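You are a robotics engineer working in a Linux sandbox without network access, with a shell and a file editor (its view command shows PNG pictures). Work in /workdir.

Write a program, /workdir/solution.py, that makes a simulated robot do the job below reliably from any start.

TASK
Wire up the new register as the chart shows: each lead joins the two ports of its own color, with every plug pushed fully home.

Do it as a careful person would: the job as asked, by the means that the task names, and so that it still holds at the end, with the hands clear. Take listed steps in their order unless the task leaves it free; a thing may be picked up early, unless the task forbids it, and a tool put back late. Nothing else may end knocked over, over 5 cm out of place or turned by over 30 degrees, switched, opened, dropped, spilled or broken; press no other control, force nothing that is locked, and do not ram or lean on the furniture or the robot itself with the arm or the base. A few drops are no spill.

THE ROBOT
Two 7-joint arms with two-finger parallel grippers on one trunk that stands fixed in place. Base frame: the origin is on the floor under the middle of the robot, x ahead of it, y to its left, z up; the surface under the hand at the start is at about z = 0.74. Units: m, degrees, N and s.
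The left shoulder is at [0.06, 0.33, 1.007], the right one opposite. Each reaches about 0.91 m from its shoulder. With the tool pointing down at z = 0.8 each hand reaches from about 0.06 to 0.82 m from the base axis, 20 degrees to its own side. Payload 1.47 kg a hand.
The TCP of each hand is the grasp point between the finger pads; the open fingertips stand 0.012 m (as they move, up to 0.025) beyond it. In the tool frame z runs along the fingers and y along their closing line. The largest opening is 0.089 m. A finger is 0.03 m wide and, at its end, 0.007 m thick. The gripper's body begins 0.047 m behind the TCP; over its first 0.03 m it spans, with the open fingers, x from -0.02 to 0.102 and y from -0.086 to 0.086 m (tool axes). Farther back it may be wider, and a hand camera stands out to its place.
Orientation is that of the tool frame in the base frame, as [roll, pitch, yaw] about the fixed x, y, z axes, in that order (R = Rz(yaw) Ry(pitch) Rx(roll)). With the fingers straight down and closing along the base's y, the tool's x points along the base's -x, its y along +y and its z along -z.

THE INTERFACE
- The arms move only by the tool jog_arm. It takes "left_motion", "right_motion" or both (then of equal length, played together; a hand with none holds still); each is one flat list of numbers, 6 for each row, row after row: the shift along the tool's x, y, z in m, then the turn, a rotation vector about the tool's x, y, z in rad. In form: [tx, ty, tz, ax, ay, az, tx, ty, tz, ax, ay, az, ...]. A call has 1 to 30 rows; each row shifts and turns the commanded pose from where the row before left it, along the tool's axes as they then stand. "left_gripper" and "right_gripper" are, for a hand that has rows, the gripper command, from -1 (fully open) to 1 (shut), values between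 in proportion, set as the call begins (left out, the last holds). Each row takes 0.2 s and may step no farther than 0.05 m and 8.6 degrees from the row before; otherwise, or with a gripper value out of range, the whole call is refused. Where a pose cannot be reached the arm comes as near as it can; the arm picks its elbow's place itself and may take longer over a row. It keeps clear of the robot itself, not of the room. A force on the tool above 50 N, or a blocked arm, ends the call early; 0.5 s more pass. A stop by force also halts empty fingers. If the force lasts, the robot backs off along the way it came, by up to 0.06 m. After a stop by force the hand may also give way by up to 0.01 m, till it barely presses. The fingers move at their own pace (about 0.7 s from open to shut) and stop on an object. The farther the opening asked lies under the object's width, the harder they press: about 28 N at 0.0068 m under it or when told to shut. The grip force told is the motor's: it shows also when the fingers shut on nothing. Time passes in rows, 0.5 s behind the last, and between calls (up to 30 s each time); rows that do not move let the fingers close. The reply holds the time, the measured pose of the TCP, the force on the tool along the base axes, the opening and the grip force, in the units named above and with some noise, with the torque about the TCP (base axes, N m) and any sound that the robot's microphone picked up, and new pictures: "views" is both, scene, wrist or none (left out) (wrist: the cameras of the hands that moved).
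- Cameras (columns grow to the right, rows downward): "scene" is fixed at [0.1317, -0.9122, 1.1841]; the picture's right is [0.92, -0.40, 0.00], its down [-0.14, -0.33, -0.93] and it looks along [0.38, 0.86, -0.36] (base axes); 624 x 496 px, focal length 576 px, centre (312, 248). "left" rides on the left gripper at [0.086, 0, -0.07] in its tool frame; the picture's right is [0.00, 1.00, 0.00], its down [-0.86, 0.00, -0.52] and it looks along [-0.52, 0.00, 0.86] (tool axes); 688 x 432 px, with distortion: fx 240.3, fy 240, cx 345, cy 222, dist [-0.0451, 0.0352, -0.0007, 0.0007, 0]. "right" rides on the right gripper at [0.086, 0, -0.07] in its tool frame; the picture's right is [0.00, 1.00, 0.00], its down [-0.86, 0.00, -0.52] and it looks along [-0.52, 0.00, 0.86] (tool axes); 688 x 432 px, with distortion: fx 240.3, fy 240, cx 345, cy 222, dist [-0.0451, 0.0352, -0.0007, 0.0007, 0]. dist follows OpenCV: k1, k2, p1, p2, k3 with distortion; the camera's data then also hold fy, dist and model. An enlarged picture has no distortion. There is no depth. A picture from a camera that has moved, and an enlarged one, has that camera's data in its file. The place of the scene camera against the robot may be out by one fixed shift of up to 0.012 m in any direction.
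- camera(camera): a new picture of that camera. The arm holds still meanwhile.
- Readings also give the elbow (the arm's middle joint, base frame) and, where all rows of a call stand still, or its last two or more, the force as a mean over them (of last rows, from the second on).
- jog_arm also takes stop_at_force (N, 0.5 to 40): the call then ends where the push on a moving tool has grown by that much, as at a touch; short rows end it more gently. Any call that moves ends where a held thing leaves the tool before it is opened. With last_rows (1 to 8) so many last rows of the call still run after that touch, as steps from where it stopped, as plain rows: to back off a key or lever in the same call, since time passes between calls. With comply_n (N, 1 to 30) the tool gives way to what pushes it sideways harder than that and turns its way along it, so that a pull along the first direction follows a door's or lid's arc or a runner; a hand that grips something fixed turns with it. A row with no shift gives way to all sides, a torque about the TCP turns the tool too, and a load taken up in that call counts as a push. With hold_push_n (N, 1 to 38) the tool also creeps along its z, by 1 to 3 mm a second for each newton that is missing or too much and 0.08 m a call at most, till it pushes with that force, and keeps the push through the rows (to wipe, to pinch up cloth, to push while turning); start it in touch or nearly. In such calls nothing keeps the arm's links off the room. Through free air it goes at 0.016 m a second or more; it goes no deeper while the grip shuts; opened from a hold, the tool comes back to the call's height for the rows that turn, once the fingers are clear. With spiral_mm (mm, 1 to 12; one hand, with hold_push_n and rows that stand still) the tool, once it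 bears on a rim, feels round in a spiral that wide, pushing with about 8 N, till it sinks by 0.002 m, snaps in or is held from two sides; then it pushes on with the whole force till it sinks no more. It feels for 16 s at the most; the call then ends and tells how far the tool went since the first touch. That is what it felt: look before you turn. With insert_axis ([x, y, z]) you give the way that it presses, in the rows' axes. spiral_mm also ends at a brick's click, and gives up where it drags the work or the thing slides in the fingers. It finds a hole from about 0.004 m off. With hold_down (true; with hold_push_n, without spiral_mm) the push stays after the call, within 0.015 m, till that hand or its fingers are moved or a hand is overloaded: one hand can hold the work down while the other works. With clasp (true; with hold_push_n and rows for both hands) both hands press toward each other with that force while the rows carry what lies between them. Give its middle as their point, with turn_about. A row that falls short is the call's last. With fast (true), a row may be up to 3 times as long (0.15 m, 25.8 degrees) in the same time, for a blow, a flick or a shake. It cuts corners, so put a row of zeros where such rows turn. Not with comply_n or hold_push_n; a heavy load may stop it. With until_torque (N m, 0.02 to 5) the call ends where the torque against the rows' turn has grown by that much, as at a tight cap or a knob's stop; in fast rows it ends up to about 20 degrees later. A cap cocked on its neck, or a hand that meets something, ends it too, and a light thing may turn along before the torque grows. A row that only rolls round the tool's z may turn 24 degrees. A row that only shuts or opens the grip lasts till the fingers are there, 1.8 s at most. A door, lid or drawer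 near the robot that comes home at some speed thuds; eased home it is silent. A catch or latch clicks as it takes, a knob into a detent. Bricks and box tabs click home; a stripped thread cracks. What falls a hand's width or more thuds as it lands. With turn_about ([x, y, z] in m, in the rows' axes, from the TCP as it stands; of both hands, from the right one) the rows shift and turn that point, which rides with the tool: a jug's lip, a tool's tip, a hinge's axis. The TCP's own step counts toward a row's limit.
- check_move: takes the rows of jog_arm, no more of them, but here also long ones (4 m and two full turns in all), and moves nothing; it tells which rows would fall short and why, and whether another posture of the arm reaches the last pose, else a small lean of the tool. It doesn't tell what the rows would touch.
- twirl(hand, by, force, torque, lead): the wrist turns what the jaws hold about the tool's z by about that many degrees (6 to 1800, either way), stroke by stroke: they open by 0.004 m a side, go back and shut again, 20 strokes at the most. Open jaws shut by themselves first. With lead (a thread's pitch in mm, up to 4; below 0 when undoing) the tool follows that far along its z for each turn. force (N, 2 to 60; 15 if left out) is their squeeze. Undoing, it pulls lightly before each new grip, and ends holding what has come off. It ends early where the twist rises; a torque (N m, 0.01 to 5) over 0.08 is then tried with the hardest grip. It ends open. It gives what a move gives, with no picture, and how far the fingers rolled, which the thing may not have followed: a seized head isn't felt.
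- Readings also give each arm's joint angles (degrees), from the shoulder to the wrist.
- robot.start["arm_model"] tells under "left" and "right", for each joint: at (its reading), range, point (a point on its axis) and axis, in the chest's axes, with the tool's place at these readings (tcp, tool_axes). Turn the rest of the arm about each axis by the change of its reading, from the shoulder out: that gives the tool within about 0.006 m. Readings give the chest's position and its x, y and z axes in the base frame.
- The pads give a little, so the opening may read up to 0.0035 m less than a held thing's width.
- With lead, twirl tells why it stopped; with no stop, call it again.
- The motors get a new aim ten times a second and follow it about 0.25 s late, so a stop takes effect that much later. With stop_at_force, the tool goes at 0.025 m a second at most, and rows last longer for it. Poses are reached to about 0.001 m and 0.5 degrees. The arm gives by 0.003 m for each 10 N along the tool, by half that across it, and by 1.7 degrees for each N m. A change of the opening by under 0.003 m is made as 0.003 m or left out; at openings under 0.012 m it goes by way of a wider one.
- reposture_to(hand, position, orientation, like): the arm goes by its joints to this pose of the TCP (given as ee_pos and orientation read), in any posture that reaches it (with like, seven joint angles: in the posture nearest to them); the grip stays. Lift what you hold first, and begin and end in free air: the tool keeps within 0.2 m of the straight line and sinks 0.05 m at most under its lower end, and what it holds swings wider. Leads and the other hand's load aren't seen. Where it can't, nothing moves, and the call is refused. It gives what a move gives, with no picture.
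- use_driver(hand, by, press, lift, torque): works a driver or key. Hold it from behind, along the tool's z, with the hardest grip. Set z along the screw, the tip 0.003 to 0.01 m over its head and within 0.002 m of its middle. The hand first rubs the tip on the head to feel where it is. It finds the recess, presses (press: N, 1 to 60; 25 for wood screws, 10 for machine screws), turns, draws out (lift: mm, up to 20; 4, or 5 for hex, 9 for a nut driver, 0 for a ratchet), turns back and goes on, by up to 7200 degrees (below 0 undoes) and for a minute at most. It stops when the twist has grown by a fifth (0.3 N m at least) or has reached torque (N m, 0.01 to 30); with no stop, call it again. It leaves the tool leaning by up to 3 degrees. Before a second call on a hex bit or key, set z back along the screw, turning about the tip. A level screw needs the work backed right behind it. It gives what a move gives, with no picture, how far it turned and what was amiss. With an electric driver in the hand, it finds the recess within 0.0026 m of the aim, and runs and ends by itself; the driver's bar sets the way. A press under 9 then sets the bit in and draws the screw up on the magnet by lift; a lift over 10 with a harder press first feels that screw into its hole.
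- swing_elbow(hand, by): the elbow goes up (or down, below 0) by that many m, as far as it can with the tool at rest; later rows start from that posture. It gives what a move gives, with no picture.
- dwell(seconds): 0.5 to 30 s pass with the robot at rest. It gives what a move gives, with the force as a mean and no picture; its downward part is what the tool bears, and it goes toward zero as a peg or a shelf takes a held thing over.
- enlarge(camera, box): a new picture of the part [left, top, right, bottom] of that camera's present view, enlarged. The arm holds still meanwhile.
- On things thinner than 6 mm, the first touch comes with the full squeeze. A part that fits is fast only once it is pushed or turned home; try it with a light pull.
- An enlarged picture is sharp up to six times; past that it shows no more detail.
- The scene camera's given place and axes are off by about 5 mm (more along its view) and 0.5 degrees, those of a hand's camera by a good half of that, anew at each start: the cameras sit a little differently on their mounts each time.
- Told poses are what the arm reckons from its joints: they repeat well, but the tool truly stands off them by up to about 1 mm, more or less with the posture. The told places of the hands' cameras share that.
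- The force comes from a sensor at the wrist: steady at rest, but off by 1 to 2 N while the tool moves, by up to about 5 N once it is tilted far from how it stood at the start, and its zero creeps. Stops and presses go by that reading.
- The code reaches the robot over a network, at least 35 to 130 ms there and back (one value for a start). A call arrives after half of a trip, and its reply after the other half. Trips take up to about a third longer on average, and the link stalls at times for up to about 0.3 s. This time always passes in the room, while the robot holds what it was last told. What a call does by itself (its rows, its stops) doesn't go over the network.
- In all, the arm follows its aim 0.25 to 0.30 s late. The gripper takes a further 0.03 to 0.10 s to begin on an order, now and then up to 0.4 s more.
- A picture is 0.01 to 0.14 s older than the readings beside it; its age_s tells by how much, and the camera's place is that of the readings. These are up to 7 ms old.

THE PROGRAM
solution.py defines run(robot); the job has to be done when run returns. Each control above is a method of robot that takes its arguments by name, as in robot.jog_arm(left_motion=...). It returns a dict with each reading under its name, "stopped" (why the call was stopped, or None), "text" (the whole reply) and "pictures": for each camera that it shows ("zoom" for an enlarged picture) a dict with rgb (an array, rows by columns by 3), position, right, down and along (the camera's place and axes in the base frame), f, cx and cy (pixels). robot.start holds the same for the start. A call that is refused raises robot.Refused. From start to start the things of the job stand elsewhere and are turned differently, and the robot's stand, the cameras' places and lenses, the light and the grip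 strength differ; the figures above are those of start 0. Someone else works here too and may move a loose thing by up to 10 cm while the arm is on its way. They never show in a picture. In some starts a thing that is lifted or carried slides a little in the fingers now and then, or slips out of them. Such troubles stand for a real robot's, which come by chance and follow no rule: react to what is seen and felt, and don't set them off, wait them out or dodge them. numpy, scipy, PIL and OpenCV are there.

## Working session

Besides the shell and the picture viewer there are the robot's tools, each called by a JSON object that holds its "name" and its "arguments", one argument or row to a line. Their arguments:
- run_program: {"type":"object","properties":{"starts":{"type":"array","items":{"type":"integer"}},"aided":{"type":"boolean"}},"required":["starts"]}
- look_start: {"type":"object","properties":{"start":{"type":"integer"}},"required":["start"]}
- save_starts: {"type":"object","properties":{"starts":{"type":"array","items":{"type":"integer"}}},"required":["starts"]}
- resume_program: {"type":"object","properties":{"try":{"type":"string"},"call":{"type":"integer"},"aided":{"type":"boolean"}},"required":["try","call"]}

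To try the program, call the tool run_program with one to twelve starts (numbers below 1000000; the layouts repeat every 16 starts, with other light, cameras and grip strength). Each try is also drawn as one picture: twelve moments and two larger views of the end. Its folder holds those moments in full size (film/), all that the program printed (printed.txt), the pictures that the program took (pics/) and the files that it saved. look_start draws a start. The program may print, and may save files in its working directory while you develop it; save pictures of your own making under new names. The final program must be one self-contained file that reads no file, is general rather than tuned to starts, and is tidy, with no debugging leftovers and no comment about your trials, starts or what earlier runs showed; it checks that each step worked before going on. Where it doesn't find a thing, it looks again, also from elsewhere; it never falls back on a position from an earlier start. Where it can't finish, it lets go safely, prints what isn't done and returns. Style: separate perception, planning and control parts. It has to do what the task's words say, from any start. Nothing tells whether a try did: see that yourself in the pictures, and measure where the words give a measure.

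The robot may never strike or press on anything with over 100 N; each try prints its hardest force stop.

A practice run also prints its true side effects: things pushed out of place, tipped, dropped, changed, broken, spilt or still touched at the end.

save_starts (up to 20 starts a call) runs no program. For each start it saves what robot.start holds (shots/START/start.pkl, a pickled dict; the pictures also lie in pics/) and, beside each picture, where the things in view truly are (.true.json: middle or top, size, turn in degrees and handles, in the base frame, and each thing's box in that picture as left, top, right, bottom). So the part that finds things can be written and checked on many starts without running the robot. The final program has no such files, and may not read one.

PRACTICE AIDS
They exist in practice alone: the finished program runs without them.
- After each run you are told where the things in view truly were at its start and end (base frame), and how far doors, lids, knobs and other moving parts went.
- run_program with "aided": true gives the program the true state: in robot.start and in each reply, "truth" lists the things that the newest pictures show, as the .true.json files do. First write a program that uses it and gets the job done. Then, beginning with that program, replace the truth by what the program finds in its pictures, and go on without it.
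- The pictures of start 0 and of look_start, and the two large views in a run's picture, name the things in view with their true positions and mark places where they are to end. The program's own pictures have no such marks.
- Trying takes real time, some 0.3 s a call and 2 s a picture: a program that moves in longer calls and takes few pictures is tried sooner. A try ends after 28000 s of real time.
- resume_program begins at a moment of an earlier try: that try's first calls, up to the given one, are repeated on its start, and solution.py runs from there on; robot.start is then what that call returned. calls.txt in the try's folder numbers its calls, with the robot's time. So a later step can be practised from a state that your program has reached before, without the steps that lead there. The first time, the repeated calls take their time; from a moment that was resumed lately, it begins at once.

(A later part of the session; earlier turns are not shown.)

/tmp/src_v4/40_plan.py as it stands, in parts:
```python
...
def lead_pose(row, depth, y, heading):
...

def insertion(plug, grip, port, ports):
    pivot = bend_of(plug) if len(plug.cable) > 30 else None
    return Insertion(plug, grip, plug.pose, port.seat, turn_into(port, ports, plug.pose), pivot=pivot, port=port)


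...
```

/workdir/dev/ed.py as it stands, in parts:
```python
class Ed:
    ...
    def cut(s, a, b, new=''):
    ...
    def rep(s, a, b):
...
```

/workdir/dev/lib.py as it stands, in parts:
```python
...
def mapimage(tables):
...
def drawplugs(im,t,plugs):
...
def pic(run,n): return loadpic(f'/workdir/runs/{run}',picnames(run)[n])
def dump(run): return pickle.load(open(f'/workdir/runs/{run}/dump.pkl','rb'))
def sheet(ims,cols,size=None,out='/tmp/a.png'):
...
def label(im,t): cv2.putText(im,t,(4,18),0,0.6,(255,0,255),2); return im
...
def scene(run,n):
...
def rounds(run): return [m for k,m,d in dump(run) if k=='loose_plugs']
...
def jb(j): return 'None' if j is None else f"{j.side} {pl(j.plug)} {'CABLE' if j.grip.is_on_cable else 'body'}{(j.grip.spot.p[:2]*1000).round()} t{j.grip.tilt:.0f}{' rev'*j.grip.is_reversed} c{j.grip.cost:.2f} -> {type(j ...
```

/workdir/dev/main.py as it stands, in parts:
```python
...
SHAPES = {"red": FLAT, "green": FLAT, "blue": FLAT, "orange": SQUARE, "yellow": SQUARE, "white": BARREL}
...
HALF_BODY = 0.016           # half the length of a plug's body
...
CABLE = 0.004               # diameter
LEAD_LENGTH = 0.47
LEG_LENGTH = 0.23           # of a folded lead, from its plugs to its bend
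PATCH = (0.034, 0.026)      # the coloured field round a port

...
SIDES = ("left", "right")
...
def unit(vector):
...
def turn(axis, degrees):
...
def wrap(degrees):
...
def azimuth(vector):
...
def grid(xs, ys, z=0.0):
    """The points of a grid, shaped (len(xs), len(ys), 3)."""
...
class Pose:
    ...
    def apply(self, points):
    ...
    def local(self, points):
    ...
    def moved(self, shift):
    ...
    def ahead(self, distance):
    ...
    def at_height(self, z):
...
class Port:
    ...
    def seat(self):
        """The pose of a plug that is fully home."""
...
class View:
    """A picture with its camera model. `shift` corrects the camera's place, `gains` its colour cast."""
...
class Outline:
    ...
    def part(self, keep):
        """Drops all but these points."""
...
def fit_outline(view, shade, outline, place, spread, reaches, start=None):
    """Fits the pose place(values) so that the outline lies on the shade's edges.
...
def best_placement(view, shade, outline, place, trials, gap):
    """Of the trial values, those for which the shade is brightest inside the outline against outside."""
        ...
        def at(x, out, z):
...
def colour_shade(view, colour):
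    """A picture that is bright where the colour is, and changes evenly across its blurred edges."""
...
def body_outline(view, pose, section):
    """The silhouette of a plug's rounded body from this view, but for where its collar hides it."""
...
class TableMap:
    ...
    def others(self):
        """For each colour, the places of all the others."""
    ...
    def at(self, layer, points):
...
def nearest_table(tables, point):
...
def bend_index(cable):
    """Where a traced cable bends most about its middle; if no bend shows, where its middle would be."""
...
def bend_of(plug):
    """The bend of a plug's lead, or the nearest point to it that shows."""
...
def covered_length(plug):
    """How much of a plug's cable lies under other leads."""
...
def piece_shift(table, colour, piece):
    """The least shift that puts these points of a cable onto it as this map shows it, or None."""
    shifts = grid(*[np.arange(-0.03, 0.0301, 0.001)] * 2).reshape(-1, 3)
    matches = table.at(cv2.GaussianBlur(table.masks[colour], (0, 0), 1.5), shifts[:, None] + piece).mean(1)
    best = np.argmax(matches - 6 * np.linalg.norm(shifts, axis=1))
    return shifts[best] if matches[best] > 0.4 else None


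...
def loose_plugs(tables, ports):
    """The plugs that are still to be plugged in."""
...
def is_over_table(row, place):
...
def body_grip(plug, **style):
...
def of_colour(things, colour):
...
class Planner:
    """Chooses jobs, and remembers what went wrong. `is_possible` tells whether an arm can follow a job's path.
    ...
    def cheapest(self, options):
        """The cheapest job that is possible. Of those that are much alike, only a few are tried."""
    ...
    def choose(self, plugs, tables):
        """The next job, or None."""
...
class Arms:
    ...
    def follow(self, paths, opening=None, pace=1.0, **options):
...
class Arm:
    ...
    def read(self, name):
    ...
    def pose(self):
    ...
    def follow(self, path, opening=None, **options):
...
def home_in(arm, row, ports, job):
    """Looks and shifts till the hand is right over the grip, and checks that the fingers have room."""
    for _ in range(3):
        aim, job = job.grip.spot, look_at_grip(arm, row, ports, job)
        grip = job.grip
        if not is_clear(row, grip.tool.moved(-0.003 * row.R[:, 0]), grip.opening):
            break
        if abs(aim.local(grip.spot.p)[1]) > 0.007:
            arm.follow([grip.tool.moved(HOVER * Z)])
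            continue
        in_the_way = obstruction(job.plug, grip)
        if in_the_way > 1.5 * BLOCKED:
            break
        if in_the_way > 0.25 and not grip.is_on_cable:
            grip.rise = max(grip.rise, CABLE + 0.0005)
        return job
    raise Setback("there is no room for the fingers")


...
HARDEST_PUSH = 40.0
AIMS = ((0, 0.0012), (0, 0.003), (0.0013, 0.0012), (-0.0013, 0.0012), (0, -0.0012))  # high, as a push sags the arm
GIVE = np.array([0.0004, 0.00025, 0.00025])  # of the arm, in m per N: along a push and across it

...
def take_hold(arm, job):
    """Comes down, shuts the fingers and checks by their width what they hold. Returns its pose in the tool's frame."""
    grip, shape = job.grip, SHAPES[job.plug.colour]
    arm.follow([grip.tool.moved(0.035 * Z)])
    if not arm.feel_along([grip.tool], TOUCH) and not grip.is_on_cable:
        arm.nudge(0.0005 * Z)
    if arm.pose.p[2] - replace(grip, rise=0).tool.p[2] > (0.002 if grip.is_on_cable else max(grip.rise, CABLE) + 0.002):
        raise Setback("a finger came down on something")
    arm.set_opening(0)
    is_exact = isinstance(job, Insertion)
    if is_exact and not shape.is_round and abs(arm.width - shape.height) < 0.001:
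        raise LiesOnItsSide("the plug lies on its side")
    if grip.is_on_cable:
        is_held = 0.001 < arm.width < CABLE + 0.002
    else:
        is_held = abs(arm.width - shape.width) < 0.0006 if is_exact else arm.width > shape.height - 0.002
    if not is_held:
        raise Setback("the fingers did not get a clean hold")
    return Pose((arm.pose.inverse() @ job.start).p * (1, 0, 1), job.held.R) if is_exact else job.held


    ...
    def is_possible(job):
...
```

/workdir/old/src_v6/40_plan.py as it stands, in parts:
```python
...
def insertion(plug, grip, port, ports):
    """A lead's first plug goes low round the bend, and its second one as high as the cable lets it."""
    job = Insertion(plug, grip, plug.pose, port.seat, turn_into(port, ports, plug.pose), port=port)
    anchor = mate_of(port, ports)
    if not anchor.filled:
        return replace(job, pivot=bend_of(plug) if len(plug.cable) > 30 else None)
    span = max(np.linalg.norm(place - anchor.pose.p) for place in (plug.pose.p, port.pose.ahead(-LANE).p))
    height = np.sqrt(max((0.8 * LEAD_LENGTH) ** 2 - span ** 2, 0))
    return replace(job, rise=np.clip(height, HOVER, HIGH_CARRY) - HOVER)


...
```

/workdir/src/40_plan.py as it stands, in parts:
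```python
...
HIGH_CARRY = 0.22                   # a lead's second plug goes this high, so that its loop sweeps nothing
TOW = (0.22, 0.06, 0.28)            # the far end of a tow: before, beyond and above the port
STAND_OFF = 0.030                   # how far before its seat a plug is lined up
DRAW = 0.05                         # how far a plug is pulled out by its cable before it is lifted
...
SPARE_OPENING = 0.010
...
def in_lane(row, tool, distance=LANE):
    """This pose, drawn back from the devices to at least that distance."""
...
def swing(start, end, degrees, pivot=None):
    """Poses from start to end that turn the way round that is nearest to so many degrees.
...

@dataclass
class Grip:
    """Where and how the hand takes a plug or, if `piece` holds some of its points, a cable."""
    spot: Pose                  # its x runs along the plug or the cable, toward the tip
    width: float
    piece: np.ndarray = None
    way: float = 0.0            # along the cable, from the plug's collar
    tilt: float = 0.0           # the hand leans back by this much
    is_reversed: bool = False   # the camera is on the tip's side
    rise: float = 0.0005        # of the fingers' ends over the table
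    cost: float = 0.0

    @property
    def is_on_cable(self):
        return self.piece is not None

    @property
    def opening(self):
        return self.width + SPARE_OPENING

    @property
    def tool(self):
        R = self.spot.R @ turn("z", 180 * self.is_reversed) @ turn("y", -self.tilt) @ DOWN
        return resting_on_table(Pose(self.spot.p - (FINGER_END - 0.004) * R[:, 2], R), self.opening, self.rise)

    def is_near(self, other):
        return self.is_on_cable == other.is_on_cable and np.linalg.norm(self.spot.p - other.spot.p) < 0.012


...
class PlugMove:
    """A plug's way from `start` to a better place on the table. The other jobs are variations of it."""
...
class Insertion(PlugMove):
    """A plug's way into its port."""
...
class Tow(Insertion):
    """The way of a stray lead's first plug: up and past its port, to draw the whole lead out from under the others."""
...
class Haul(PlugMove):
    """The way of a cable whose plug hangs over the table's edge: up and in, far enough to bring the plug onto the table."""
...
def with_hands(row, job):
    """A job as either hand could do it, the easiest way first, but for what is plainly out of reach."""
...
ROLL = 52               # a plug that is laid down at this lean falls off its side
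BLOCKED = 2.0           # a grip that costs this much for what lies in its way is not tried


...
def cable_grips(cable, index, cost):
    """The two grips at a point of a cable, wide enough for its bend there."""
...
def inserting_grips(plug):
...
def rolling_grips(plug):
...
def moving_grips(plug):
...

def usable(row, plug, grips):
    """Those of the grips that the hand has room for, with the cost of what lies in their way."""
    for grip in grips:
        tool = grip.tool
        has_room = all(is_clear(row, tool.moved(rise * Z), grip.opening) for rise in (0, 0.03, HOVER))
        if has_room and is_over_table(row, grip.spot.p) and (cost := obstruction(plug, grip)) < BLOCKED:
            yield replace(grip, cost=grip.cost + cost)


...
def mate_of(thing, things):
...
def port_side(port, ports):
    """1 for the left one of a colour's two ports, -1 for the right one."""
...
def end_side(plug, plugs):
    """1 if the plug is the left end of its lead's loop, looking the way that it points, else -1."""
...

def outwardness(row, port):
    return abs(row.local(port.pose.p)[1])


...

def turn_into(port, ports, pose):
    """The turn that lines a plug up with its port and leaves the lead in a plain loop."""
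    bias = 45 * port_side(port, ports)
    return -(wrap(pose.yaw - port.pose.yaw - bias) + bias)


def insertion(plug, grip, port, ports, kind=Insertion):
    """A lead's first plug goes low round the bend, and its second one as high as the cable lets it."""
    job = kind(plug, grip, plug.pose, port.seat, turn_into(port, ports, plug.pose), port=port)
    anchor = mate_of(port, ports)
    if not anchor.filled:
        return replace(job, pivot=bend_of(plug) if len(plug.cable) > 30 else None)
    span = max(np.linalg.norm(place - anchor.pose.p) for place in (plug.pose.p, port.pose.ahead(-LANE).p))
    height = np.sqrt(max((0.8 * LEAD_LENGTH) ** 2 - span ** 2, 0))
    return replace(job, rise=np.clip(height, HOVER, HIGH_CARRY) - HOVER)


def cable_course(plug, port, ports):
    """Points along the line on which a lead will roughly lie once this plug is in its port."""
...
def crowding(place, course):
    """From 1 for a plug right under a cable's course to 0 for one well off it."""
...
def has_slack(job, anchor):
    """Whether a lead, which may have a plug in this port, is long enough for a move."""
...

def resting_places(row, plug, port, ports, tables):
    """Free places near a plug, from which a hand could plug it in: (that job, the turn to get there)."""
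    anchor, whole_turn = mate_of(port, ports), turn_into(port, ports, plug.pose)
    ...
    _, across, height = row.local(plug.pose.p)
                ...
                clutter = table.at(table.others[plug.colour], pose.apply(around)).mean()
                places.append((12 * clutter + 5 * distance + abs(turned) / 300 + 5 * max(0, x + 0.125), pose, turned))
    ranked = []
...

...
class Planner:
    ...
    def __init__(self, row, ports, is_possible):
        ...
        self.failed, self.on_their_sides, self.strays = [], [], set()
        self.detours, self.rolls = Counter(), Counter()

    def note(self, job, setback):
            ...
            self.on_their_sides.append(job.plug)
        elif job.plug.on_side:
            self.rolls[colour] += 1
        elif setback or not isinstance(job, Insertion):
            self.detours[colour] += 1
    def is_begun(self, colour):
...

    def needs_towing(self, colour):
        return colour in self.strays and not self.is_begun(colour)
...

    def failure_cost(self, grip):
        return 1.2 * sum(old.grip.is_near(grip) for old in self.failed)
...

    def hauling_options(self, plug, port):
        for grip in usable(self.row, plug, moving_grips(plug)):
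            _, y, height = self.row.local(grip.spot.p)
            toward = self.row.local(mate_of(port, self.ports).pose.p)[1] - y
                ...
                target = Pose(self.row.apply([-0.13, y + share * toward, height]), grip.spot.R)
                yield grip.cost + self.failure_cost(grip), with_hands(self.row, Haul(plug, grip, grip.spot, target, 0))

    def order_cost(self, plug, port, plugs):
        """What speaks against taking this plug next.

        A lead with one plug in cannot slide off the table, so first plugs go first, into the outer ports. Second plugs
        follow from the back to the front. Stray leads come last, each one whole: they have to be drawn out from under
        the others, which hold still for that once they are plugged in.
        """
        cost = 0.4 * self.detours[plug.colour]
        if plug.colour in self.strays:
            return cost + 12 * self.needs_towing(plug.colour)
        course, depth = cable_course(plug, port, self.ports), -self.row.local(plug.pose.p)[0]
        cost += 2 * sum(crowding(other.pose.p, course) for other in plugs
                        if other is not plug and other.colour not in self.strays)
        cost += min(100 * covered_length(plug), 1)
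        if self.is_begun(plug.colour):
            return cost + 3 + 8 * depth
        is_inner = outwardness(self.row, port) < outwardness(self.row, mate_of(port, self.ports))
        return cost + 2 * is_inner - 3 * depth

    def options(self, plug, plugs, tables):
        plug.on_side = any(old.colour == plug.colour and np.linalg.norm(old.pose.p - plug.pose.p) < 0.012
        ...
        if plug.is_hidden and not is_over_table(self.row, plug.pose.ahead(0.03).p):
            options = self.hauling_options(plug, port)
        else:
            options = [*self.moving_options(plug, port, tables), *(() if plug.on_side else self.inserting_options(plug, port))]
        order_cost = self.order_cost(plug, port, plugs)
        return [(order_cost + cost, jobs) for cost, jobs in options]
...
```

View /tmp/a.png

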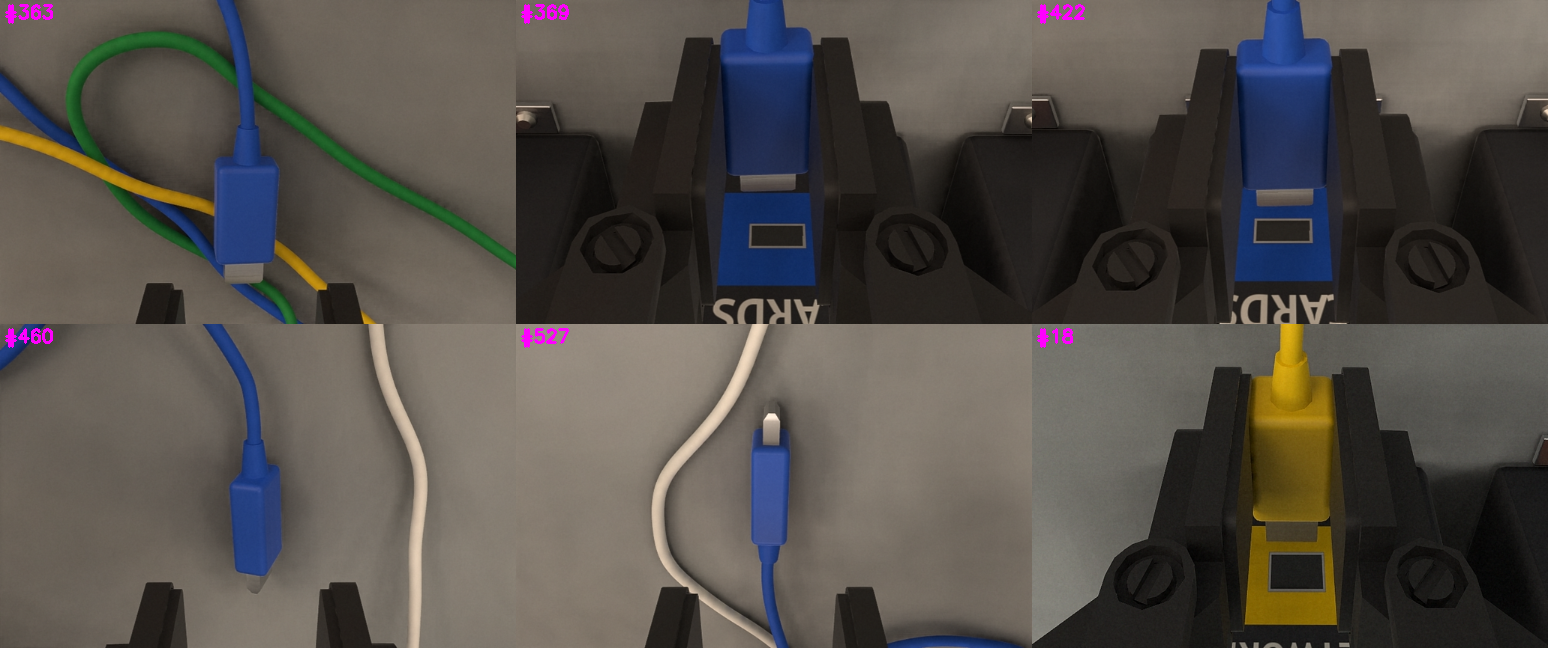

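```bash
cd /workdir && awk '/#37[2-9] |#38[01] |#42[5-9] |#43[0-4] /' runs/026_start13/log.txt | cut -c1-100; cat /tmp/h.py; sed -n '/^def measure_port/,/^$/p' src/20_ports.py; sed -n '/^def colour_masks/,/^$/p;/^def colour_shade/,/^$/p' src/20_ports.py
```

```text
   #372 t676.0 jog1 L [518.2, 334.5, 802.9] [180.0, 5.1, -179.9] F[-0.1, 0.5, 0.1] w18.0   
   #373 t676.8 jog1 L [519.3, 334.9, 801.9] [180.0, 5.1, -179.8] F[0.3, 0.9, -0.1] w18.0   
   #374 t677.6 jog1 L [521.0, 335.1, 802.8] [180.0, 5.1, -179.9] F[0.3, 0.2, -0.1] w18.0   
   #375 t678.4 jog1 L [522.3, 335.4, 801.5] [-179.5, 4.8, -179.3] F[0.1, 0.5, 0.3] w18.0   
   #376 t679.1 jog1 L [522.5, 335.0, 802.1] [-180.0, 4.8, -179.8] F[-3.3, 1.3, 0.2] w18.0   
   #377 t679.9 jog1 L [522.6, 335.0, 802.2] [180.0, 4.6, -179.9] F[-7.3, 0.8, 1.9] w18.0   
   #378 t680.7 jog1 L [522.6, 334.7, 801.8] [179.8, 4.5, -179.5] F[-12.4, 1.4, 3.1] w18.0   
   #379 t681.5 jog1 L [522.6, 334.8, 801.4] [180.0, 4.5, -179.7] F[-16.1, 0.3, 4.0] w18.0   
   #380 t682.3 jog1 L [522.2, 335.1, 803.2] [179.9, 5.4, -179.5] F[-3.0, 0.8, 0.1] w18.0   
   #381 t683.1 jog1 L [501.1, 335.1, 801.8] [-179.6, 5.3, -179.9] F[-0.2, 0.4, -0.2] w18.0   
   #425 t716.9 jog1 L [519.1, 334.9, 800.0] [-179.9, 4.7, -179.8] F[0.1, 0.4, -0.3] w18.0   
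   #426 t717.7 jog1 L [520.3, 335.4, 799.7] [180.0, 5.4, -179.4] F[0.2, 0.4, -0.3] w18.0   
   #427 t718.6 jog1 L [522.3, 334.9, 800.6] [180.0, 5.0, -179.6] F[0.0, 0.5, 0.0] w18.0   
   #428 t719.4 jog1 L [522.5, 334.8, 799.4] [180.0, 5.0, -179.6] F[0.5, 0.3, 0.0] w18.0   
   #429 t720.2 jog1 L [522.6, 334.9, 799.1] [-180.0, 4.7, -179.6] F[-3.5, 0.6, -0.6] w18.0   
   #430 t721.0 jog1 L [522.6, 334.9, 799.2] [180.0, 4.5, -179.6] F[-7.4, 0.6, 1.7] w18.0   
   #431 t721.8 jog1 L [522.5, 334.8, 798.7] [-180.0, 4.7, -179.8] F[-12.8, 1.5, 4.3] w18.0   
   #432 t722.5 jog1 L [522.7, 334.8, 798.8] [-180.0, 4.3, -179.9] F[-18.0, 0.8, 5.3] w18.0   
   #433 t723.3 jog1 L [522.4, 335.4, 801.4] [-179.9, 5.3, -179.7] F[-2.3, 0.2, -0.6] w18.0   
   #434 t724.4 jog1 L [499.7, 335.1, 801.5] [179.8, 5.1, -179.7] F[0.1, 0.6, -0.1] w18.0   
import sys; sys.path.insert(0,'/workdir/dev')
from lib import *
for run in sys.argv[1:]:
    D=dump(run); S=[d for k,m,d in D if k=='survey'][0]; L=open(f'/workdir/runs/{run}/log.txt').read(); out=[]
    for k,n,d in D:
        if k=='measure_held_plug':
            side=re.search(rf"#{n} enlarge {{'camera': '(\w+)'",L).group(1); e=Pose(*d['expected'])
            o=measure_held_plug(View(pic(run,n),*S['cal'][side]),d['colour'],e)
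            f=lambda o:'None' if o is None else f'{e.local(o.p)[0]*1000:.1f}'
            out.append(f"{d['colour'][0]}{f(d['out'] and Pose(*d['out']))}/{f(o)}")
    print(run,*out)
def measure_port(view, port, gap):
    """The port's pose as seen through the gap between the fingers, or None."""
    shape, shade = SHAPES[port.colour], colour_shade(view, port.colour)
    outline = port_outline(shape, visible_width=gap - 0.004)

def colour_masks(rgb, grey):
    """For each lead's colour, how surely each pixel has it (0 to 1). `grey` is the table's brightness."""
    hue, saturation, value = cv2.split(cv2.cvtColor(rgb, cv2.COLOR_RGB2HSV))
    vivid = ramp(saturation, 0.2, 0.4) * ramp(value / grey, 0.25, 0.45)
    masks = {colour: vivid * ((hue - low) % 360 < high - low) for colour, (low, high) in HUES.items()}
    masks["white"] = ramp(rgb.min(2) / grey, 1.1, 1.28) * (1 - ramp(saturation, 0.15, 0.25))
    return {colour: mask.astype(np.float32) for colour, mask in masks.items()}

def colour_shade(view, colour):
    """A picture that is bright where the colour is, and changes evenly across its blurred edges."""
    if colour == "white":
        return view.rgb.min(2)
    pure = cv2.cvtColor(np.float32([[[np.mean(HUES[colour]) % 360, 1, 1]]]), cv2.COLOR_HSV2RGB)[0, 0]
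    return view.rgb @ np.float32(unit(pure - pure.mean()))
```

```bash
cd /workdir && cat > /tmp/h2.py <<'E'
import sys; sys.path.insert(0,'/workdir/dev')
from lib import *
def meas(view,colour,expected):
    shape, shade = SHAPES[colour], colour_shade(view, colour)
    def place(v): return expected @ Pose(np.array([v[0],v[1],v[2]]), turn('y',v[3]))
    outline, ends = (body_outline(view, expected, (shape.width, shape.height)) for _ in range(2))
    ends.part(np.abs(ends.tangents[:, 1]) > 0.7)
    ends.part(np.abs(ends.points[:, 1]) > 0.003)
    trials = [(along, 0, 0, p) for along in np.arange(-0.009, 0.0091, 0.0005) for p in (0,)]
    start = best_placement(view, shade, ends, place, trials, 3)
    values, found = fit_outline(view, shade, outline, place, (0.004, 0.0005, 0.004, 10), (6,4, 3, 2), start)
    tip=expected.local(place(values).ahead(HALF_BODY+shape.tip).p)-[HALF_BODY+shape.tip,0,0]
    return values,found.mean(),tip
for run in sys.argv[1:]:
    D=dump(run); S=[d for k,m,d in D if k=='survey'][0]; L=open(f'/workdir/runs/{run}/log.txt').read(); out=[]
    for k,n,d in D:
        if k=='measure_held_plug':
            side=re.search(rf"#{n} enlarge {{'camera': '(\w+)'",L).group(1); e=Pose(*d['expected'])
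            v,f,tip=meas(View(pic(run,n),*S['cal'][side]),d['colour'],e)
            ok=re.search(r'push_home: (\w)',L[L.index(f'#{n} enlarge'):]).group(1)
            out.append(f"{side[0]}{d['colour'][0]}{ok} h{v[2]*1000:.1f} p{v[3]:.0f} t{tip[2]*1000:.1f}|")
    print(run,*out)
E
python /tmp/h2.py 026_start{1,3,4,8,9,11,12,13}
```

```text
026_start1 ryT h-2.2 p-3 t-0.6| lwT h3.8 p16 t-3.1| rrT h-3.0 p-4 t-1.3| lgT h-3.1 p-4 t-1.4| rwT h4.3 p16 t-2.6| rrT h-3.9 p-5 t-1.8| ryT h-3.9 p-6 t-0.9| roT h-2.5 p-4 t-0.4| loT h2.2 p3 t0.9| rgT h-1.6 p7 t-4.4| lbT h3.1 p6 t0.6| rbT h-4.0 p-5 t-2.0|
026_start3 ryT h-2.7 p-4 t-0.8| rrT h-3.5 p-5 t-1.5| rgT h-2.0 p-2 t-1.1| lwT h5.2 p21 t-3.9| rgT h-3.6 p-4 t-1.9| rwT h0.6 p9 t-3.3| rrT h-4.2 p-8 t-0.9| ryT h-2.7 p-5 t-0.2| lbT h-1.8 p-2 t-0.9| rbT h-3.9 p-5 t-1.9| roT h-2.3 p-0 t-2.0| roT h0.1 p-2 t1.3|
026_start4 ryT h-5.3 p-11 t0.1| lwT h6.2 p22 t-3.5| rrT h-1.3 p-1 t-1.0| rgT h-3.6 p-5 t-1.6| rwT h4.3 p16 t-2.5| rrT h-3.3 p-4 t-1.7| ryT h1.9 p2 t0.9| lgT h-3.1 p-5 t-1.1| roT h-1.3 p-2 t-0.3| loT h1.1 p0 t0.9|
026_start8 ryT h-1.8 p-2 t-0.9| rrT h-4.0 p-5 t-1.8| rgT h-1.0 p-1 t-0.7| lwT h7.1 p24 t-3.2| rwT h4.6 p21 t-4.7| rrT h-4.5 p-5 t-2.5| ryT h-1.9 p-2 t-0.7| lgT h-3.9 p-5 t-1.9| lbT h-0.8 p-1 t-0.2| rbT h-1.7 p-2 t-1.0| roT h-1.9 p-3 t-0.6| loT h-2.1 p-4 t-0.2|
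026_start9 ryT h-3.2 p-4 t-1.0| rrT h-1.3 p-2 t-0.3| rgT h-1.9 p-3 t-0.5| lwT h0.1 p1 t-0.2| lgT h-3.1 p-4 t-1.3| rwT h-4.0 p-10 t0.4| rrT h-2.1 p-4 t-0.6| ryT h-1.8 p-4 t0.2| lbT h-2.5 p-3 t-1.2|
026_start11 ryT h-0.8 p-1 t-0.5| lwT h5.2 p13 t-0.4| rrT h-4.6 p-5 t-2.6| rgT h-4.7 p-7 t-1.6| rwT h6.1 p23 t-4.1| rrT h-4.1 p-4 t-2.4| lyT h-1.3 p-2 t-0.5| lgT h-3.4 p-4 t-1.6| roT h-0.9 p-2 t-0.2| loT h-1.5 p-2 t-0.6|
026_start12 ryT h-1.1 p-2 t-0.2| lwT h7.6 p24 t-2.7| rrT h-2.4 p-3 t-1.1| rgT h-2.9 p-2 t-1.9| rwT h4.6 p19 t-3.6| lyT h-1.4 p-3 t0.1| lgT h-3.7 p-4 t-2.0| rrT h-1.2 p-2 t-0.4| roT h-1.0 p-2 t-0.0| loT h1.4 p1 t1.1| lbT h-1.5 p2 t-2.3| rbT h-3.6 p-4 t-1.8|
026_start13 ryT h-0.9 p-2 t0.2| lrT h-4.2 p-8 t-0.7| lgT h-3.2 p-5 t-1.1| lwT h7.0 p23 t-3.0| rwT h5.3 p18 t-2.7| lyT h-1.0 p-2 t0.2| rrT h-3.8 p-5 t-1.7| lgT h-3.7 p-7 t-0.7| roT h-0.6 p-5 t1.7| roT h-1.1 p-2 t0.0| lbF h-0.2 p3 t-1.7| lbF h-0.5 p1 t-0.8| lbF h-0.6 p2 t-1.3| lbF h0.5 p5 t-1.8| lbF h-0.9 p5 t-3.0|
```

```bash
cd /workdir && cat > /tmp/h3.py <<'E'
import sys; sys.path.insert(0,'/workdir/dev')
from lib import *
from collections import defaultdict
for run in sys.argv[1:]:
    D=dump(run); S=[d for k,m,d in D if k=='survey'][0]; row=Pose(*S['row']); ports=[Port(c,Pose(p,R)) for c,p,R in S['ports']]
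    res=defaultdict(list)
    for k,n,d in D:
        if k=='measure_port' and d['out']:
            p=min(of_colour(ports,d['colour']),key=lambda p:np.linalg.norm(p.pose.p-d['out'][0])); p.pose=Pose(*d['out'])
        if k=='loose_plugs':
            V=[View(pic(run,n-1+i),*S['cal'][c]) for i,c in enumerate(SIDES)]
            for i,(p,f) in enumerate(zip(ports,d['filled'])):
                if f:
                    v=min(V,key=lambda v:np.linalg.norm(v.origin-p.pose.p))
                    shape=SHAPES[p.colour]; shade=colour_shade(v,p.colour)
                    o=body_outline(v,p.seat,(shape.width,shape.height)); o.part(o.points[:,0]<0.008)
                    place=lambda x:p.seat@Pose(np.r_[x,0])
                    x,fo=fit_outline(v,shade,o,place,(0.004,0.003),(4,2,2))
                    res[i].append(x[0]*1000)
    print(run,*[f"{ports[i].colour[0]}{np.mean(r):.1f}±{np.ptp(r)/2:.1f}" for i,r in sorted(res.items())])
E
python /tmp/h3.py 026_start{1,3,4,8,9,11,12,13}
```

```text
026_start1 w-1.2±0.2 w-0.3±0.3 y-1.4±0.2 o-1.8±0.2 g-1.2±0.3 y-1.6±0.3 g-0.8±0.2 b-0.6±0.1 o-1.3±0.2 r-0.1±0.3 r-0.4±0.2
026_start3 w0.4±0.3 y-1.3±0.2 y-2.1±0.3 w-0.7±0.3 g-1.3±0.3 g-1.9±0.3 o-1.3±0.0 r-0.2±0.3 r0.4±0.3 b-0.1±0.2 b0.2±0.2
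026_start4 y-3.5±0.6 y-1.7±0.3 o-1.6±0.3 w-3.0±0.2 o-5.0±0.2 w-3.1±0.3 g-2.4±0.9 g-3.8±0.3 r-2.0±0.4 r-3.3±0.4
026_start8 y-0.7±0.3 w-0.6±0.4 w-1.9±0.3 y0.0±0.4 g-0.3±0.4 o-1.7±0.0 g-2.6±0.3 r-0.2±0.5 r0.4±0.6 b0.2±0.3 b-1.7±1.0
026_start9 w-2.4±0.5 y-2.5±0.2 y-2.8±0.2 w-1.4±0.4 g-2.9±0.2 g-2.5±0.2 r-1.9±0.5 r-1.5±0.3 b-1.8±0.3
026_start11 y0.9±0.2 o1.5±0.3 g1.1±0.4 o0.3±0.0 w-0.1±0.4 w0.5±0.3 y0.9±0.3 g0.3±0.2 r-0.4±0.4 r1.0±0.4
026_start12 o0.0±0.3 y-1.9±0.2 y-1.0±0.3 o-2.0±0.1 w-1.2±0.3 w1.2±0.4 g-0.3±0.3 g-0.4±0.3 r0.4±0.3 b-0.5±0.2 r2.0±0.5
026_start13 g-0.3±0.5 o-1.4±0.9 y-1.4±0.4 y-3.5±0.4 g-0.8±0.2 w-1.7±0.6 o-2.2±0.1 w-1.4±0.6 r-1.7±0.4 r-1.3±0.5
```

```bash
cd /workdir && mkdir -p old/src_v7 && cp src/*.py old/src_v7/ && cat dev/ed.py && cat > /tmp/e1.py <<'E'
import sys; sys.path.insert(0,'/workdir/dev')
from ed import Ed
import re
with Ed('00_head') as e:
    e.rep("LEG_LENGTH = 0.23           # of a folded lead, from its plugs to its bend\n","LEG_LENGTH = 0.24           # of a folded lead, from its bend to its plugs\n")
s=open('/workdir/src/40_plan.py').read()
a=s.index('@dataclass\nclass Tow('); b=s.index('@dataclass\nclass Haul(')
s=s[:a]+'''@dataclass
class Lift(PlugMove):
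    """The way of a whole lead: up by its bend, out from under the others, across, and down with its plugs trailing.

    `start` and `target` lie at the bend and head for the plugs.
    """

    def lifting_path(self, start):
        return [start.moved(0.008 * Z), start.moved(0.08 * Z - DRAW * self.start.R[:, 0])]

    def landing_start(self, end):
        return end.moved(LIFT * Z + 0.6 * LEG_LENGTH * self.target.R[:, 0])

    def carrying_path(self, row, lifted, end):
        top = in_lane(row, lifted.at_height(end.p[2] + LIFT), 0.2)
        return [top, *swing(top, self.landing_start(end), self.carrying_turn), end]


'''+s[b:]
open('/workdir/src/40_plan.py','w').write(s)
with Ed('40_plan') as e:
    e.rep("TOW = (0.22, 0.06, 0.28)            # the far end of a tow: before, beyond and above the port\n","LIFT = 0.32                         # from this height a lead that is held by its bend hangs free\n")
    e.rep('''    cost: float = 0.0

    @property
    def is_on_cable''','''    spare: float = SPARE_OPENING
    cost: float = 0.0

    @property
    def is_on_cable''')
    e.rep("        return self.width + SPARE_OPENING\n","        return self.width + self.spare\n")
    e.rep("BLOCKED = 2.0           # a grip that costs this much for what lies in its way is not tried\n","BLOCKED = 7.0           # a grip that costs this much for what lies in its way is not tried\n")
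    e.rep('''def usable(row, plug, grips):''','''def lifting_grips(plug):
    bend = bend_index(plug.cable)
    return [grip for index in range(4, min(bend + 13, len(plug.cable) - 3), 2)
            for grip in cable_grips(plug.cable, index, 0.08 * abs(abs(index - bend) - 4))]


def usable(row, plug, grips):''')
    e.cut('def outwardness(row, port):','def turn_into(','''def lead_pose(plug):
    """The pose at a lead's bend that heads for this plug."""
    bend = bend_of(plug)
    return Pose(bend, turn("z", azimuth(plug.pose.p - bend)))


def home_of(row, colour, ports):
    """How far to the left of the row's middle a lead will lie once it is plugged in."""
    return np.mean([row.local(port.pose.p)[1] for port in of_colour(ports, colour)])


def lies_astray(row, plug, ports):
    """Whether a lead lies on the other half of the table than its ports."""
    return np.sign(home_of(row, plug.colour, ports)) * row.local(bend_of(plug))[1] < -0.1


''')
    e.rep('''def insertion(plug, grip, port, ports, kind=Insertion):''','''def insertion(plug, grip, port, ports):''')
    e.rep("    job = kind(plug, grip,","    job = Insertion(plug, grip,")
    e.rep('''def resting_places(row, plug, port, ports, tables):
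    """Free places near a plug, from which a hand could plug it in: (that job, the turn to get there)."""''','''def landing_places(row, colour, ports, tables):
    """Places for a lifted lead, with their costs. At best its bend is before its ports and its plugs lie free."""
    home = home_of(row, colour, ports)
    around = grid(LEG_LENGTH + np.arange(-0.07, 0.04, 0.004), np.arange(-0.055, 0.0551, 0.004))
    for x, y, slant in itertools.product((-0.26, -0.22, -0.18), np.arange(0.08, -0.29, -0.04), (-12, 0, 12)):
        place = row @ Pose(np.array([x, home + y * np.sign(home), CABLE / 2]), turn("z", slant - 90 * np.sign(home)))
        plugs = place.ahead(LEG_LENGTH).p
        depth, table = -row.local(plugs)[0], nearest_table(tables, plugs)
        if 0.16 < depth < 0.24:
            yield 6 * table.at(table.others[colour], place.apply(around)).mean() + 6 * abs(y) + 3 * abs(depth - 0.2), place


def resting_places(row, plug, port, ports, tables, step):
    """Free places about a step from a plug, from which a hand could plug it in: (that job, the turn to get there)."""''')
    e.rep("12 * clutter + 5 * distance +","12 * clutter + 5 * abs(distance - step) +")
    e.rep('''        self.detours, self.rolls = Counter(), Counter()
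''','''        self.detours, self.rolls, self.lifts = Counter(), Counter(), Counter()
''')
    e.rep('''        elif job.plug.on_side:
            self.rolls[colour] += 1
''','''        elif isinstance(job, Lift) and not setback:
            self.lifts[colour] += 1
        elif job.plug.on_side:
            self.rolls[colour] += 1
''')
    e.cut("    def needs_towing(self","    def failure_cost(",'''    def needs_lifting(self, plug):
        """A stray lead is lifted once, and again if that did not bring it before its ports."""
        if plug.colour not in self.strays or self.is_begun(plug.colour):
            return False
        gap = abs(self.row.local(bend_of(plug))[1] - home_of(self.row, plug.colour, self.ports))
        return self.lifts[plug.colour] == 0 or gap > 0.1 * self.lifts[plug.colour]

    def port_for(self, plug, plugs):
        """The port that is left, or else the one on the plug's side of the loop."""
        free = [port for port in of_colour(self.ports, plug.colour) if not port.filled]
        return max(free, key=lambda port: port_side(port, self.ports) * end_side(plug, plugs))

''')
    e.cut("    def failure_cost(","    def hauling_options(",'''    def grips(self, plug, grips):
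        """The usable grips. Each costs more for every time that it has failed."""
        return [replace(grip, cost=grip.cost + 1.2 * sum(old.grip.is_near(grip) for old in self.failed))
                for grip in usable(self.row, plug, grips)]

    def inserting_options(self, plug, port):
        for grip in self.grips(plug, inserting_grips(plug)):
            for job in with_hands(self.row, insertion(plug, grip, port, self.ports)):
                failures = sum(getattr(old, "port", None) is port and old.side == job.side for old in self.failed)
                yield grip.cost + 0.2 * failures, [job]

    def moving_options(self, plug, port, tables):
        @functools.cache
        def places():
            step = 0.03 * min(self.detours[plug.colour] + self.rolls[plug.colour], 4)
            ranked = resting_places(self.row, plug, port, self.ports, tables, step)[:12]
            return list(itertools.islice((place for place in ranked if self.is_possible(place[0])), 3))

        def jobs(grip):
            roll = ROLL * port_side(port, self.ports) * (-1) ** self.rolls[plug.colour] if plug.on_side else 0
            for number, (following, turned) in enumerate(places()):
                target = following.start @ Pose(np.zeros(3), turn("x", roll))
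                for job in with_hands(self.row, PlugMove(plug, grip, plug.pose, target, turned)):
                    if has_slack(job, mate_of(port, self.ports)):
                        yield replace(job, cost=0.3 * job.cost + 0.2 * number)

        for grip in self.grips(plug, rolling_grips(plug) if plug.on_side else moving_grips(plug)):
            yield self.MOVING_COST + grip.cost, jobs(grip)

    def lifting_options(self, plug, tables):
        def jobs(grip):
            for cost, target in places:
                nearest = wrap(target.yaw - start.yaw)
                for turned in (nearest, nearest - np.copysign(360, nearest)):
                    for job in with_hands(self.row, Lift(plug, grip, start, target, turned)):
                        yield replace(job, cost=0.3 * job.cost + cost + abs(turned) / 500)

        start, places = lead_pose(plug), list(landing_places(self.row, plug.colour, self.ports, tables))
        return [(grip.cost, jobs(grip)) for grip in self.grips(plug, lifting_grips(plug))]

''')
    e.rep("for grip in usable(self.row, plug, moving_grips(plug)):\n            _, y","for grip in self.grips(plug, moving_grips(plug)):\n            _, y")
    e.rep("yield grip.cost + self.failure_cost(grip), with_hands(self.row, Haul","yield grip.cost, with_hands(self.row, Haul")
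    e.cut("    def order_cost(","    def options(",'''    def order_cost(self, plug, port, plugs):
        """What speaks against taking this plug next.

        A lead with one plug in cannot slide off the table, so first plugs go first, each into the farther one of its
        ports. Second plugs follow from the back to the front. Stray leads come last, one after the other: they have to
        be lifted out from under the others, which hold still for that once they are plugged in.
        """
        cost = 0.4 * self.detours[plug.colour]
        if plug.colour in self.strays and not self.is_begun(plug.colour) and not self.lifts[plug.colour]:
            return cost + 14
        course, depth = cable_course(plug, port, self.ports), -self.row.local(plug.pose.p)[0]
        cost += 2 * sum(crowding(other.pose.p, course) for other in plugs
                        if other is not plug and other.colour not in self.strays)
        cost += min(100 * covered_length(plug), 1)
        if self.is_begun(plug.colour):
            return cost + 3 + 8 * depth
        near, far = (np.linalg.norm(own.pose.p - plug.pose.p) for own in (port, mate_of(port, self.ports)))
        return cost + 2 * (near < far) - 3 * depth

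''')
    e.rep('''            options = self.hauling_options(plug, port)
''','''            options = self.hauling_options(plug, port)
        elif self.needs_lifting(plug):
            options = self.lifting_options(plug, tables)
''')
with Ed('30_plugs') as e:
    e.rep('''    """The least shift that puts these points of a cable onto it as this map shows it, or None."""''','''    """The least shift, if possible across it, that puts these points of a cable onto it in this map; or None."""''')
    e.rep("np.argmax(matches - 6 * np.linalg.norm(shifts, axis=1))","np.argmax(matches - 6 * np.linalg.norm(shifts, axis=1) - 15 * np.abs(shifts @ unit(piece[-1] - piece[0])))")
with Ed('50_control') as e:
    e.rep('''        if in_the_way > 1.5 * BLOCKED:
            break
        if in_the_way > 0.25 and not grip.is_on_cable:
            grip.rise = max(grip.rise, CABLE + 0.0005)
''','''        if in_the_way > 2 + 1.5 * grip.cost:
            break
        if in_the_way > 0.25 and not grip.is_on_cable:
            grip.rise, grip.spare = max(grip.rise, CABLE + 0.0005), 0.005 if isinstance(job, Insertion) else grip.spare
''')
    e.rep("    arm.follow([grip.tool.moved(0.035 * Z)])\n","    arm.follow([grip.tool.moved(0.035 * Z)], grip.opening)\n")
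    e.rep("AIMS = ((0, 0.0012), (0, 0.003), (0.0013, 0.0012), (-0.0013, 0.0012), (0, -0.0012))  # high, as a push sags the arm\n",
          "AIMS = 0.001 * np.array([(0, 1.2), (0, 3), (0, -1.5), (1.3, 1.2), (-1.3, 1.2), (0, -4)])  # across and up\n")
E
python /tmp/e1.py && cat /tmp/t5.py
```

```text
class Ed:
    def __init__(s, name): s.path = f'/workdir/src/{name}.py'; s.s = open(s.path).read()
    def cut(s, a, b, new=''):
        assert s.s.count(a) >= 1, a
        i = s.s.index(a); j = s.s.index(b, i) if b else len(s.s)
        s.s = s.s[:i] + new + s.s[j:]; return s
    def rep(s, a, b):
        assert s.s.count(a) == 1, (a, s.s.count(a))
        s.s = s.s.replace(a, b); return s
    def __enter__(s): return s
    def __exit__(s, t, *a):
        if t is None: open(s.path, 'w').write(s.s)
import sys; sys.path.insert(0,'/workdir/dev')
from lib import *
for a in sys.argv[1:]:
    run,*sl=a.split(':'); R=rounds(run)
    for n in R[int(sl[0]):int(sl[1])] if sl else R:
        row,ports,T=scene(run,n); P=Planner(row,ports,lambda j:True); t=time.time()
        pl_=loose_plugs(T,ports); j=P.choose(pl_,T)
        print(run,n,jb(j),f'{time.time()-t:.1f}s')
        print('   ',' '.join(f"{pl(p)}={P.order_cost(p,P.port_for(p,pl_),pl_):.1f}" for p in pl_))
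```

```bash
cd /workdir && cat > /tmp/e2.py <<'E'
import sys; sys.path.insert(0,'/workdir/dev')
from ed import Ed
with Ed('40_plan') as e:
    e.cut("        if plug.is_hidden and not is_over_table(self.row, plug.pose.ahead(0.03).p):","    def cheapest(",'''        if plug.is_hidden and not is_over_table(self.row, plug.pose.ahead(0.03).p):
            options = self.hauling_options(plug, port)
        else:
            options = [*self.moving_options(plug, port, tables), *self.inserting_options(plug, port)]
        if self.needs_lifting(plug):
            options = [*self.lifting_options(plug, tables), *((cost + 8, jobs) for cost, jobs in options)]
        order_cost = self.order_cost(plug, port, plugs)
        return [(order_cost + cost, jobs) for cost, jobs in options]

''')
    e.rep("    return [] if plug.is_hidden else [body_grip(plug, tilt=5)","    return [] if plug.is_hidden or plug.on_side else [body_grip(plug, tilt=5)")
E
python /tmp/e2.py; cat > /tmp/t6.py <<'E'
import sys; sys.path.insert(0,'/workdir/dev')
from lib import *
ims=[]
for run in sys.argv[1:]:
    for n in rounds(run):
        d=[d for k,m,d in dump(run) if k=='loose_plugs' and m==n][0]
        if sum(d['filled'])>=8 or any(c in('blue','orange') and f for (c,_,_),f in zip(dump(run)[0][2]['ports'],d['filled'])): break
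    row,ports,T=scene(run,n); P=Planner(row,ports,lambda j:True); pl_=loose_plugs(T,ports)
    im=drawplugs(mapimage(T),T[0],pl_)
    c=lambda P_:tuple((T[0].frame.local(P_)[1::-1]/0.001).round().astype(int).tolist())
    for col in ('blue','orange'):
        t=time.time(); j=P.choose(of_colour(pl_,col),T)
        print(run,n,(row.p[:2]*1000).round(),jb(j),f'{time.time()-t:.1f}s')
        if j:
            cv2.circle(im,c(j.grip.spot.p),10,(0,255,0),2); cv2.circle(im,c(j.start.p),5,(255,255,0),2)
            cv2.arrowedLine(im,c(j.target.p),c(j.target.ahead(0.24).p),(0,200,255) if col=='blue' else (255,100,0),2)
    ims.append(label(cv2.resize(np.ascontiguousarray(im[::-1,::-1]),None,fx=.5,fy=.5,interpolation=cv2.INTER_AREA),f'{run} #{n}'))
sheet(ims,3)
E
python /tmp/t6.py 026_start{1,3,4,8,9,11,12,13}
```

```text
026_start1 262 [601. -98.] right blue[541, -254]h54 CABLE[ 396. -473.] t0 rev c0.00 -> Lift [341. 100.]h-78 turns 89 -138 cost 0.43 0.8s
026_start1 262 [601. -98.] left orange[517, -49]h47 CABLE[485. -87.] t0 rev c0.36 -> PlugMove [436. -79.]h28 turns 63 -19 cost 0.02 0.0s
026_start3 258 [ 699. -197.] right blue[578, -218]h108 CABLE[ 631. -475.] t0 rev c0.00 -> Lift [440.   0.]h-78 turns 131 -184 cost 0.44 0.2s
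026_start3 258 [ 699. -197.] right orange[619, -64]h-62 CABLE[513. 188.] t0 rev c0.00 -> Lift [ 438. -391.]h78 turns -112 149 cost 0.54 1.2s
026_start4 260 [600. -98.] right blue[540, -228]h51 CABLE[ 377. -339.] t0 c0.00 -> Lift [340.  96.]h-78 turns 167 -106 cost 0.29 0.5s
026_start4 260 [600. -98.] left orange[524, -13]h-77 CABLE[480. 187.] t0 rev c0.00 -> Lift [ 339. -292.]h78 turns -69 153 cost 0.48 0.9s
026_start8 265 [600. -98.] right blue[523, -257]h89 CABLE[ 527. -462.] t0 rev c0.00 -> Lift [340.  99.]h-78 turns 71 -165 cost 0.41 0.6s
026_start8 265 [600. -98.] left orange[547, 53]h-95 CABLE[525. 221.] t0 c0.64 -> Lift [ 340. -292.]h78 turns -98 169 cost 0.51 0.3s
026_start9 263 [601. -99.] right blue[500, -160]h68 CABLE[ 501. -360.] t0 rev c0.00 -> Lift [340.  99.]h-78 turns 69 -164 cost 0.40 0.8s
026_start9 263 [601. -99.] left orange[547, 53]h-68 CABLE[483. 236.] t0 rev c0.24 -> Lift [ 341. -292.]h78 turns -77 145 cost 0.44 0.7s
026_start11 263 [548. -49.] right blue[412, -169]h73 CABLE[ 378. -429.] t0 rev c0.00 -> Lift [287. 147.]h-78 turns 107 -164 cost 0.39 0.6s
026_start11 263 [548. -49.] left orange[456, 34]h-87 CABLE[450. 298.] t0 rev c0.08 -> Lift [ 288. -243.]h78 turns -111 171 cost 0.44 0.6s
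026_start12 264 [551. -98.] right blue[470, -227]h61 CABLE[ 326. -380.] t0 c0.12 -> Lift [291. 100.]h-78 turns 85 -131 cost 0.32 0.6s
026_start12 264 [551. -98.] left orange[448, -27]h-105 CABLE[482. 212.] t0 c0.40 -> Lift [ 291. -291.]h78 turns 82 -178 cost 0.51 0.4s
026_start13 270 [550.   1.] right blue[486, -158]h53 CABLE[ 393. -314.] t0 rev c0.32 -> Lift [289. 200.]h-78 turns 63 -132 cost 0.31 0.2s
026_start13 270 [550.   1.] left orange[442, 85]h-67 CABLE[474. 275.] t0 rev c0.00 -> Lift [ 291. -192.]h78 turns -97 175 cost 0.42 0.7s
```

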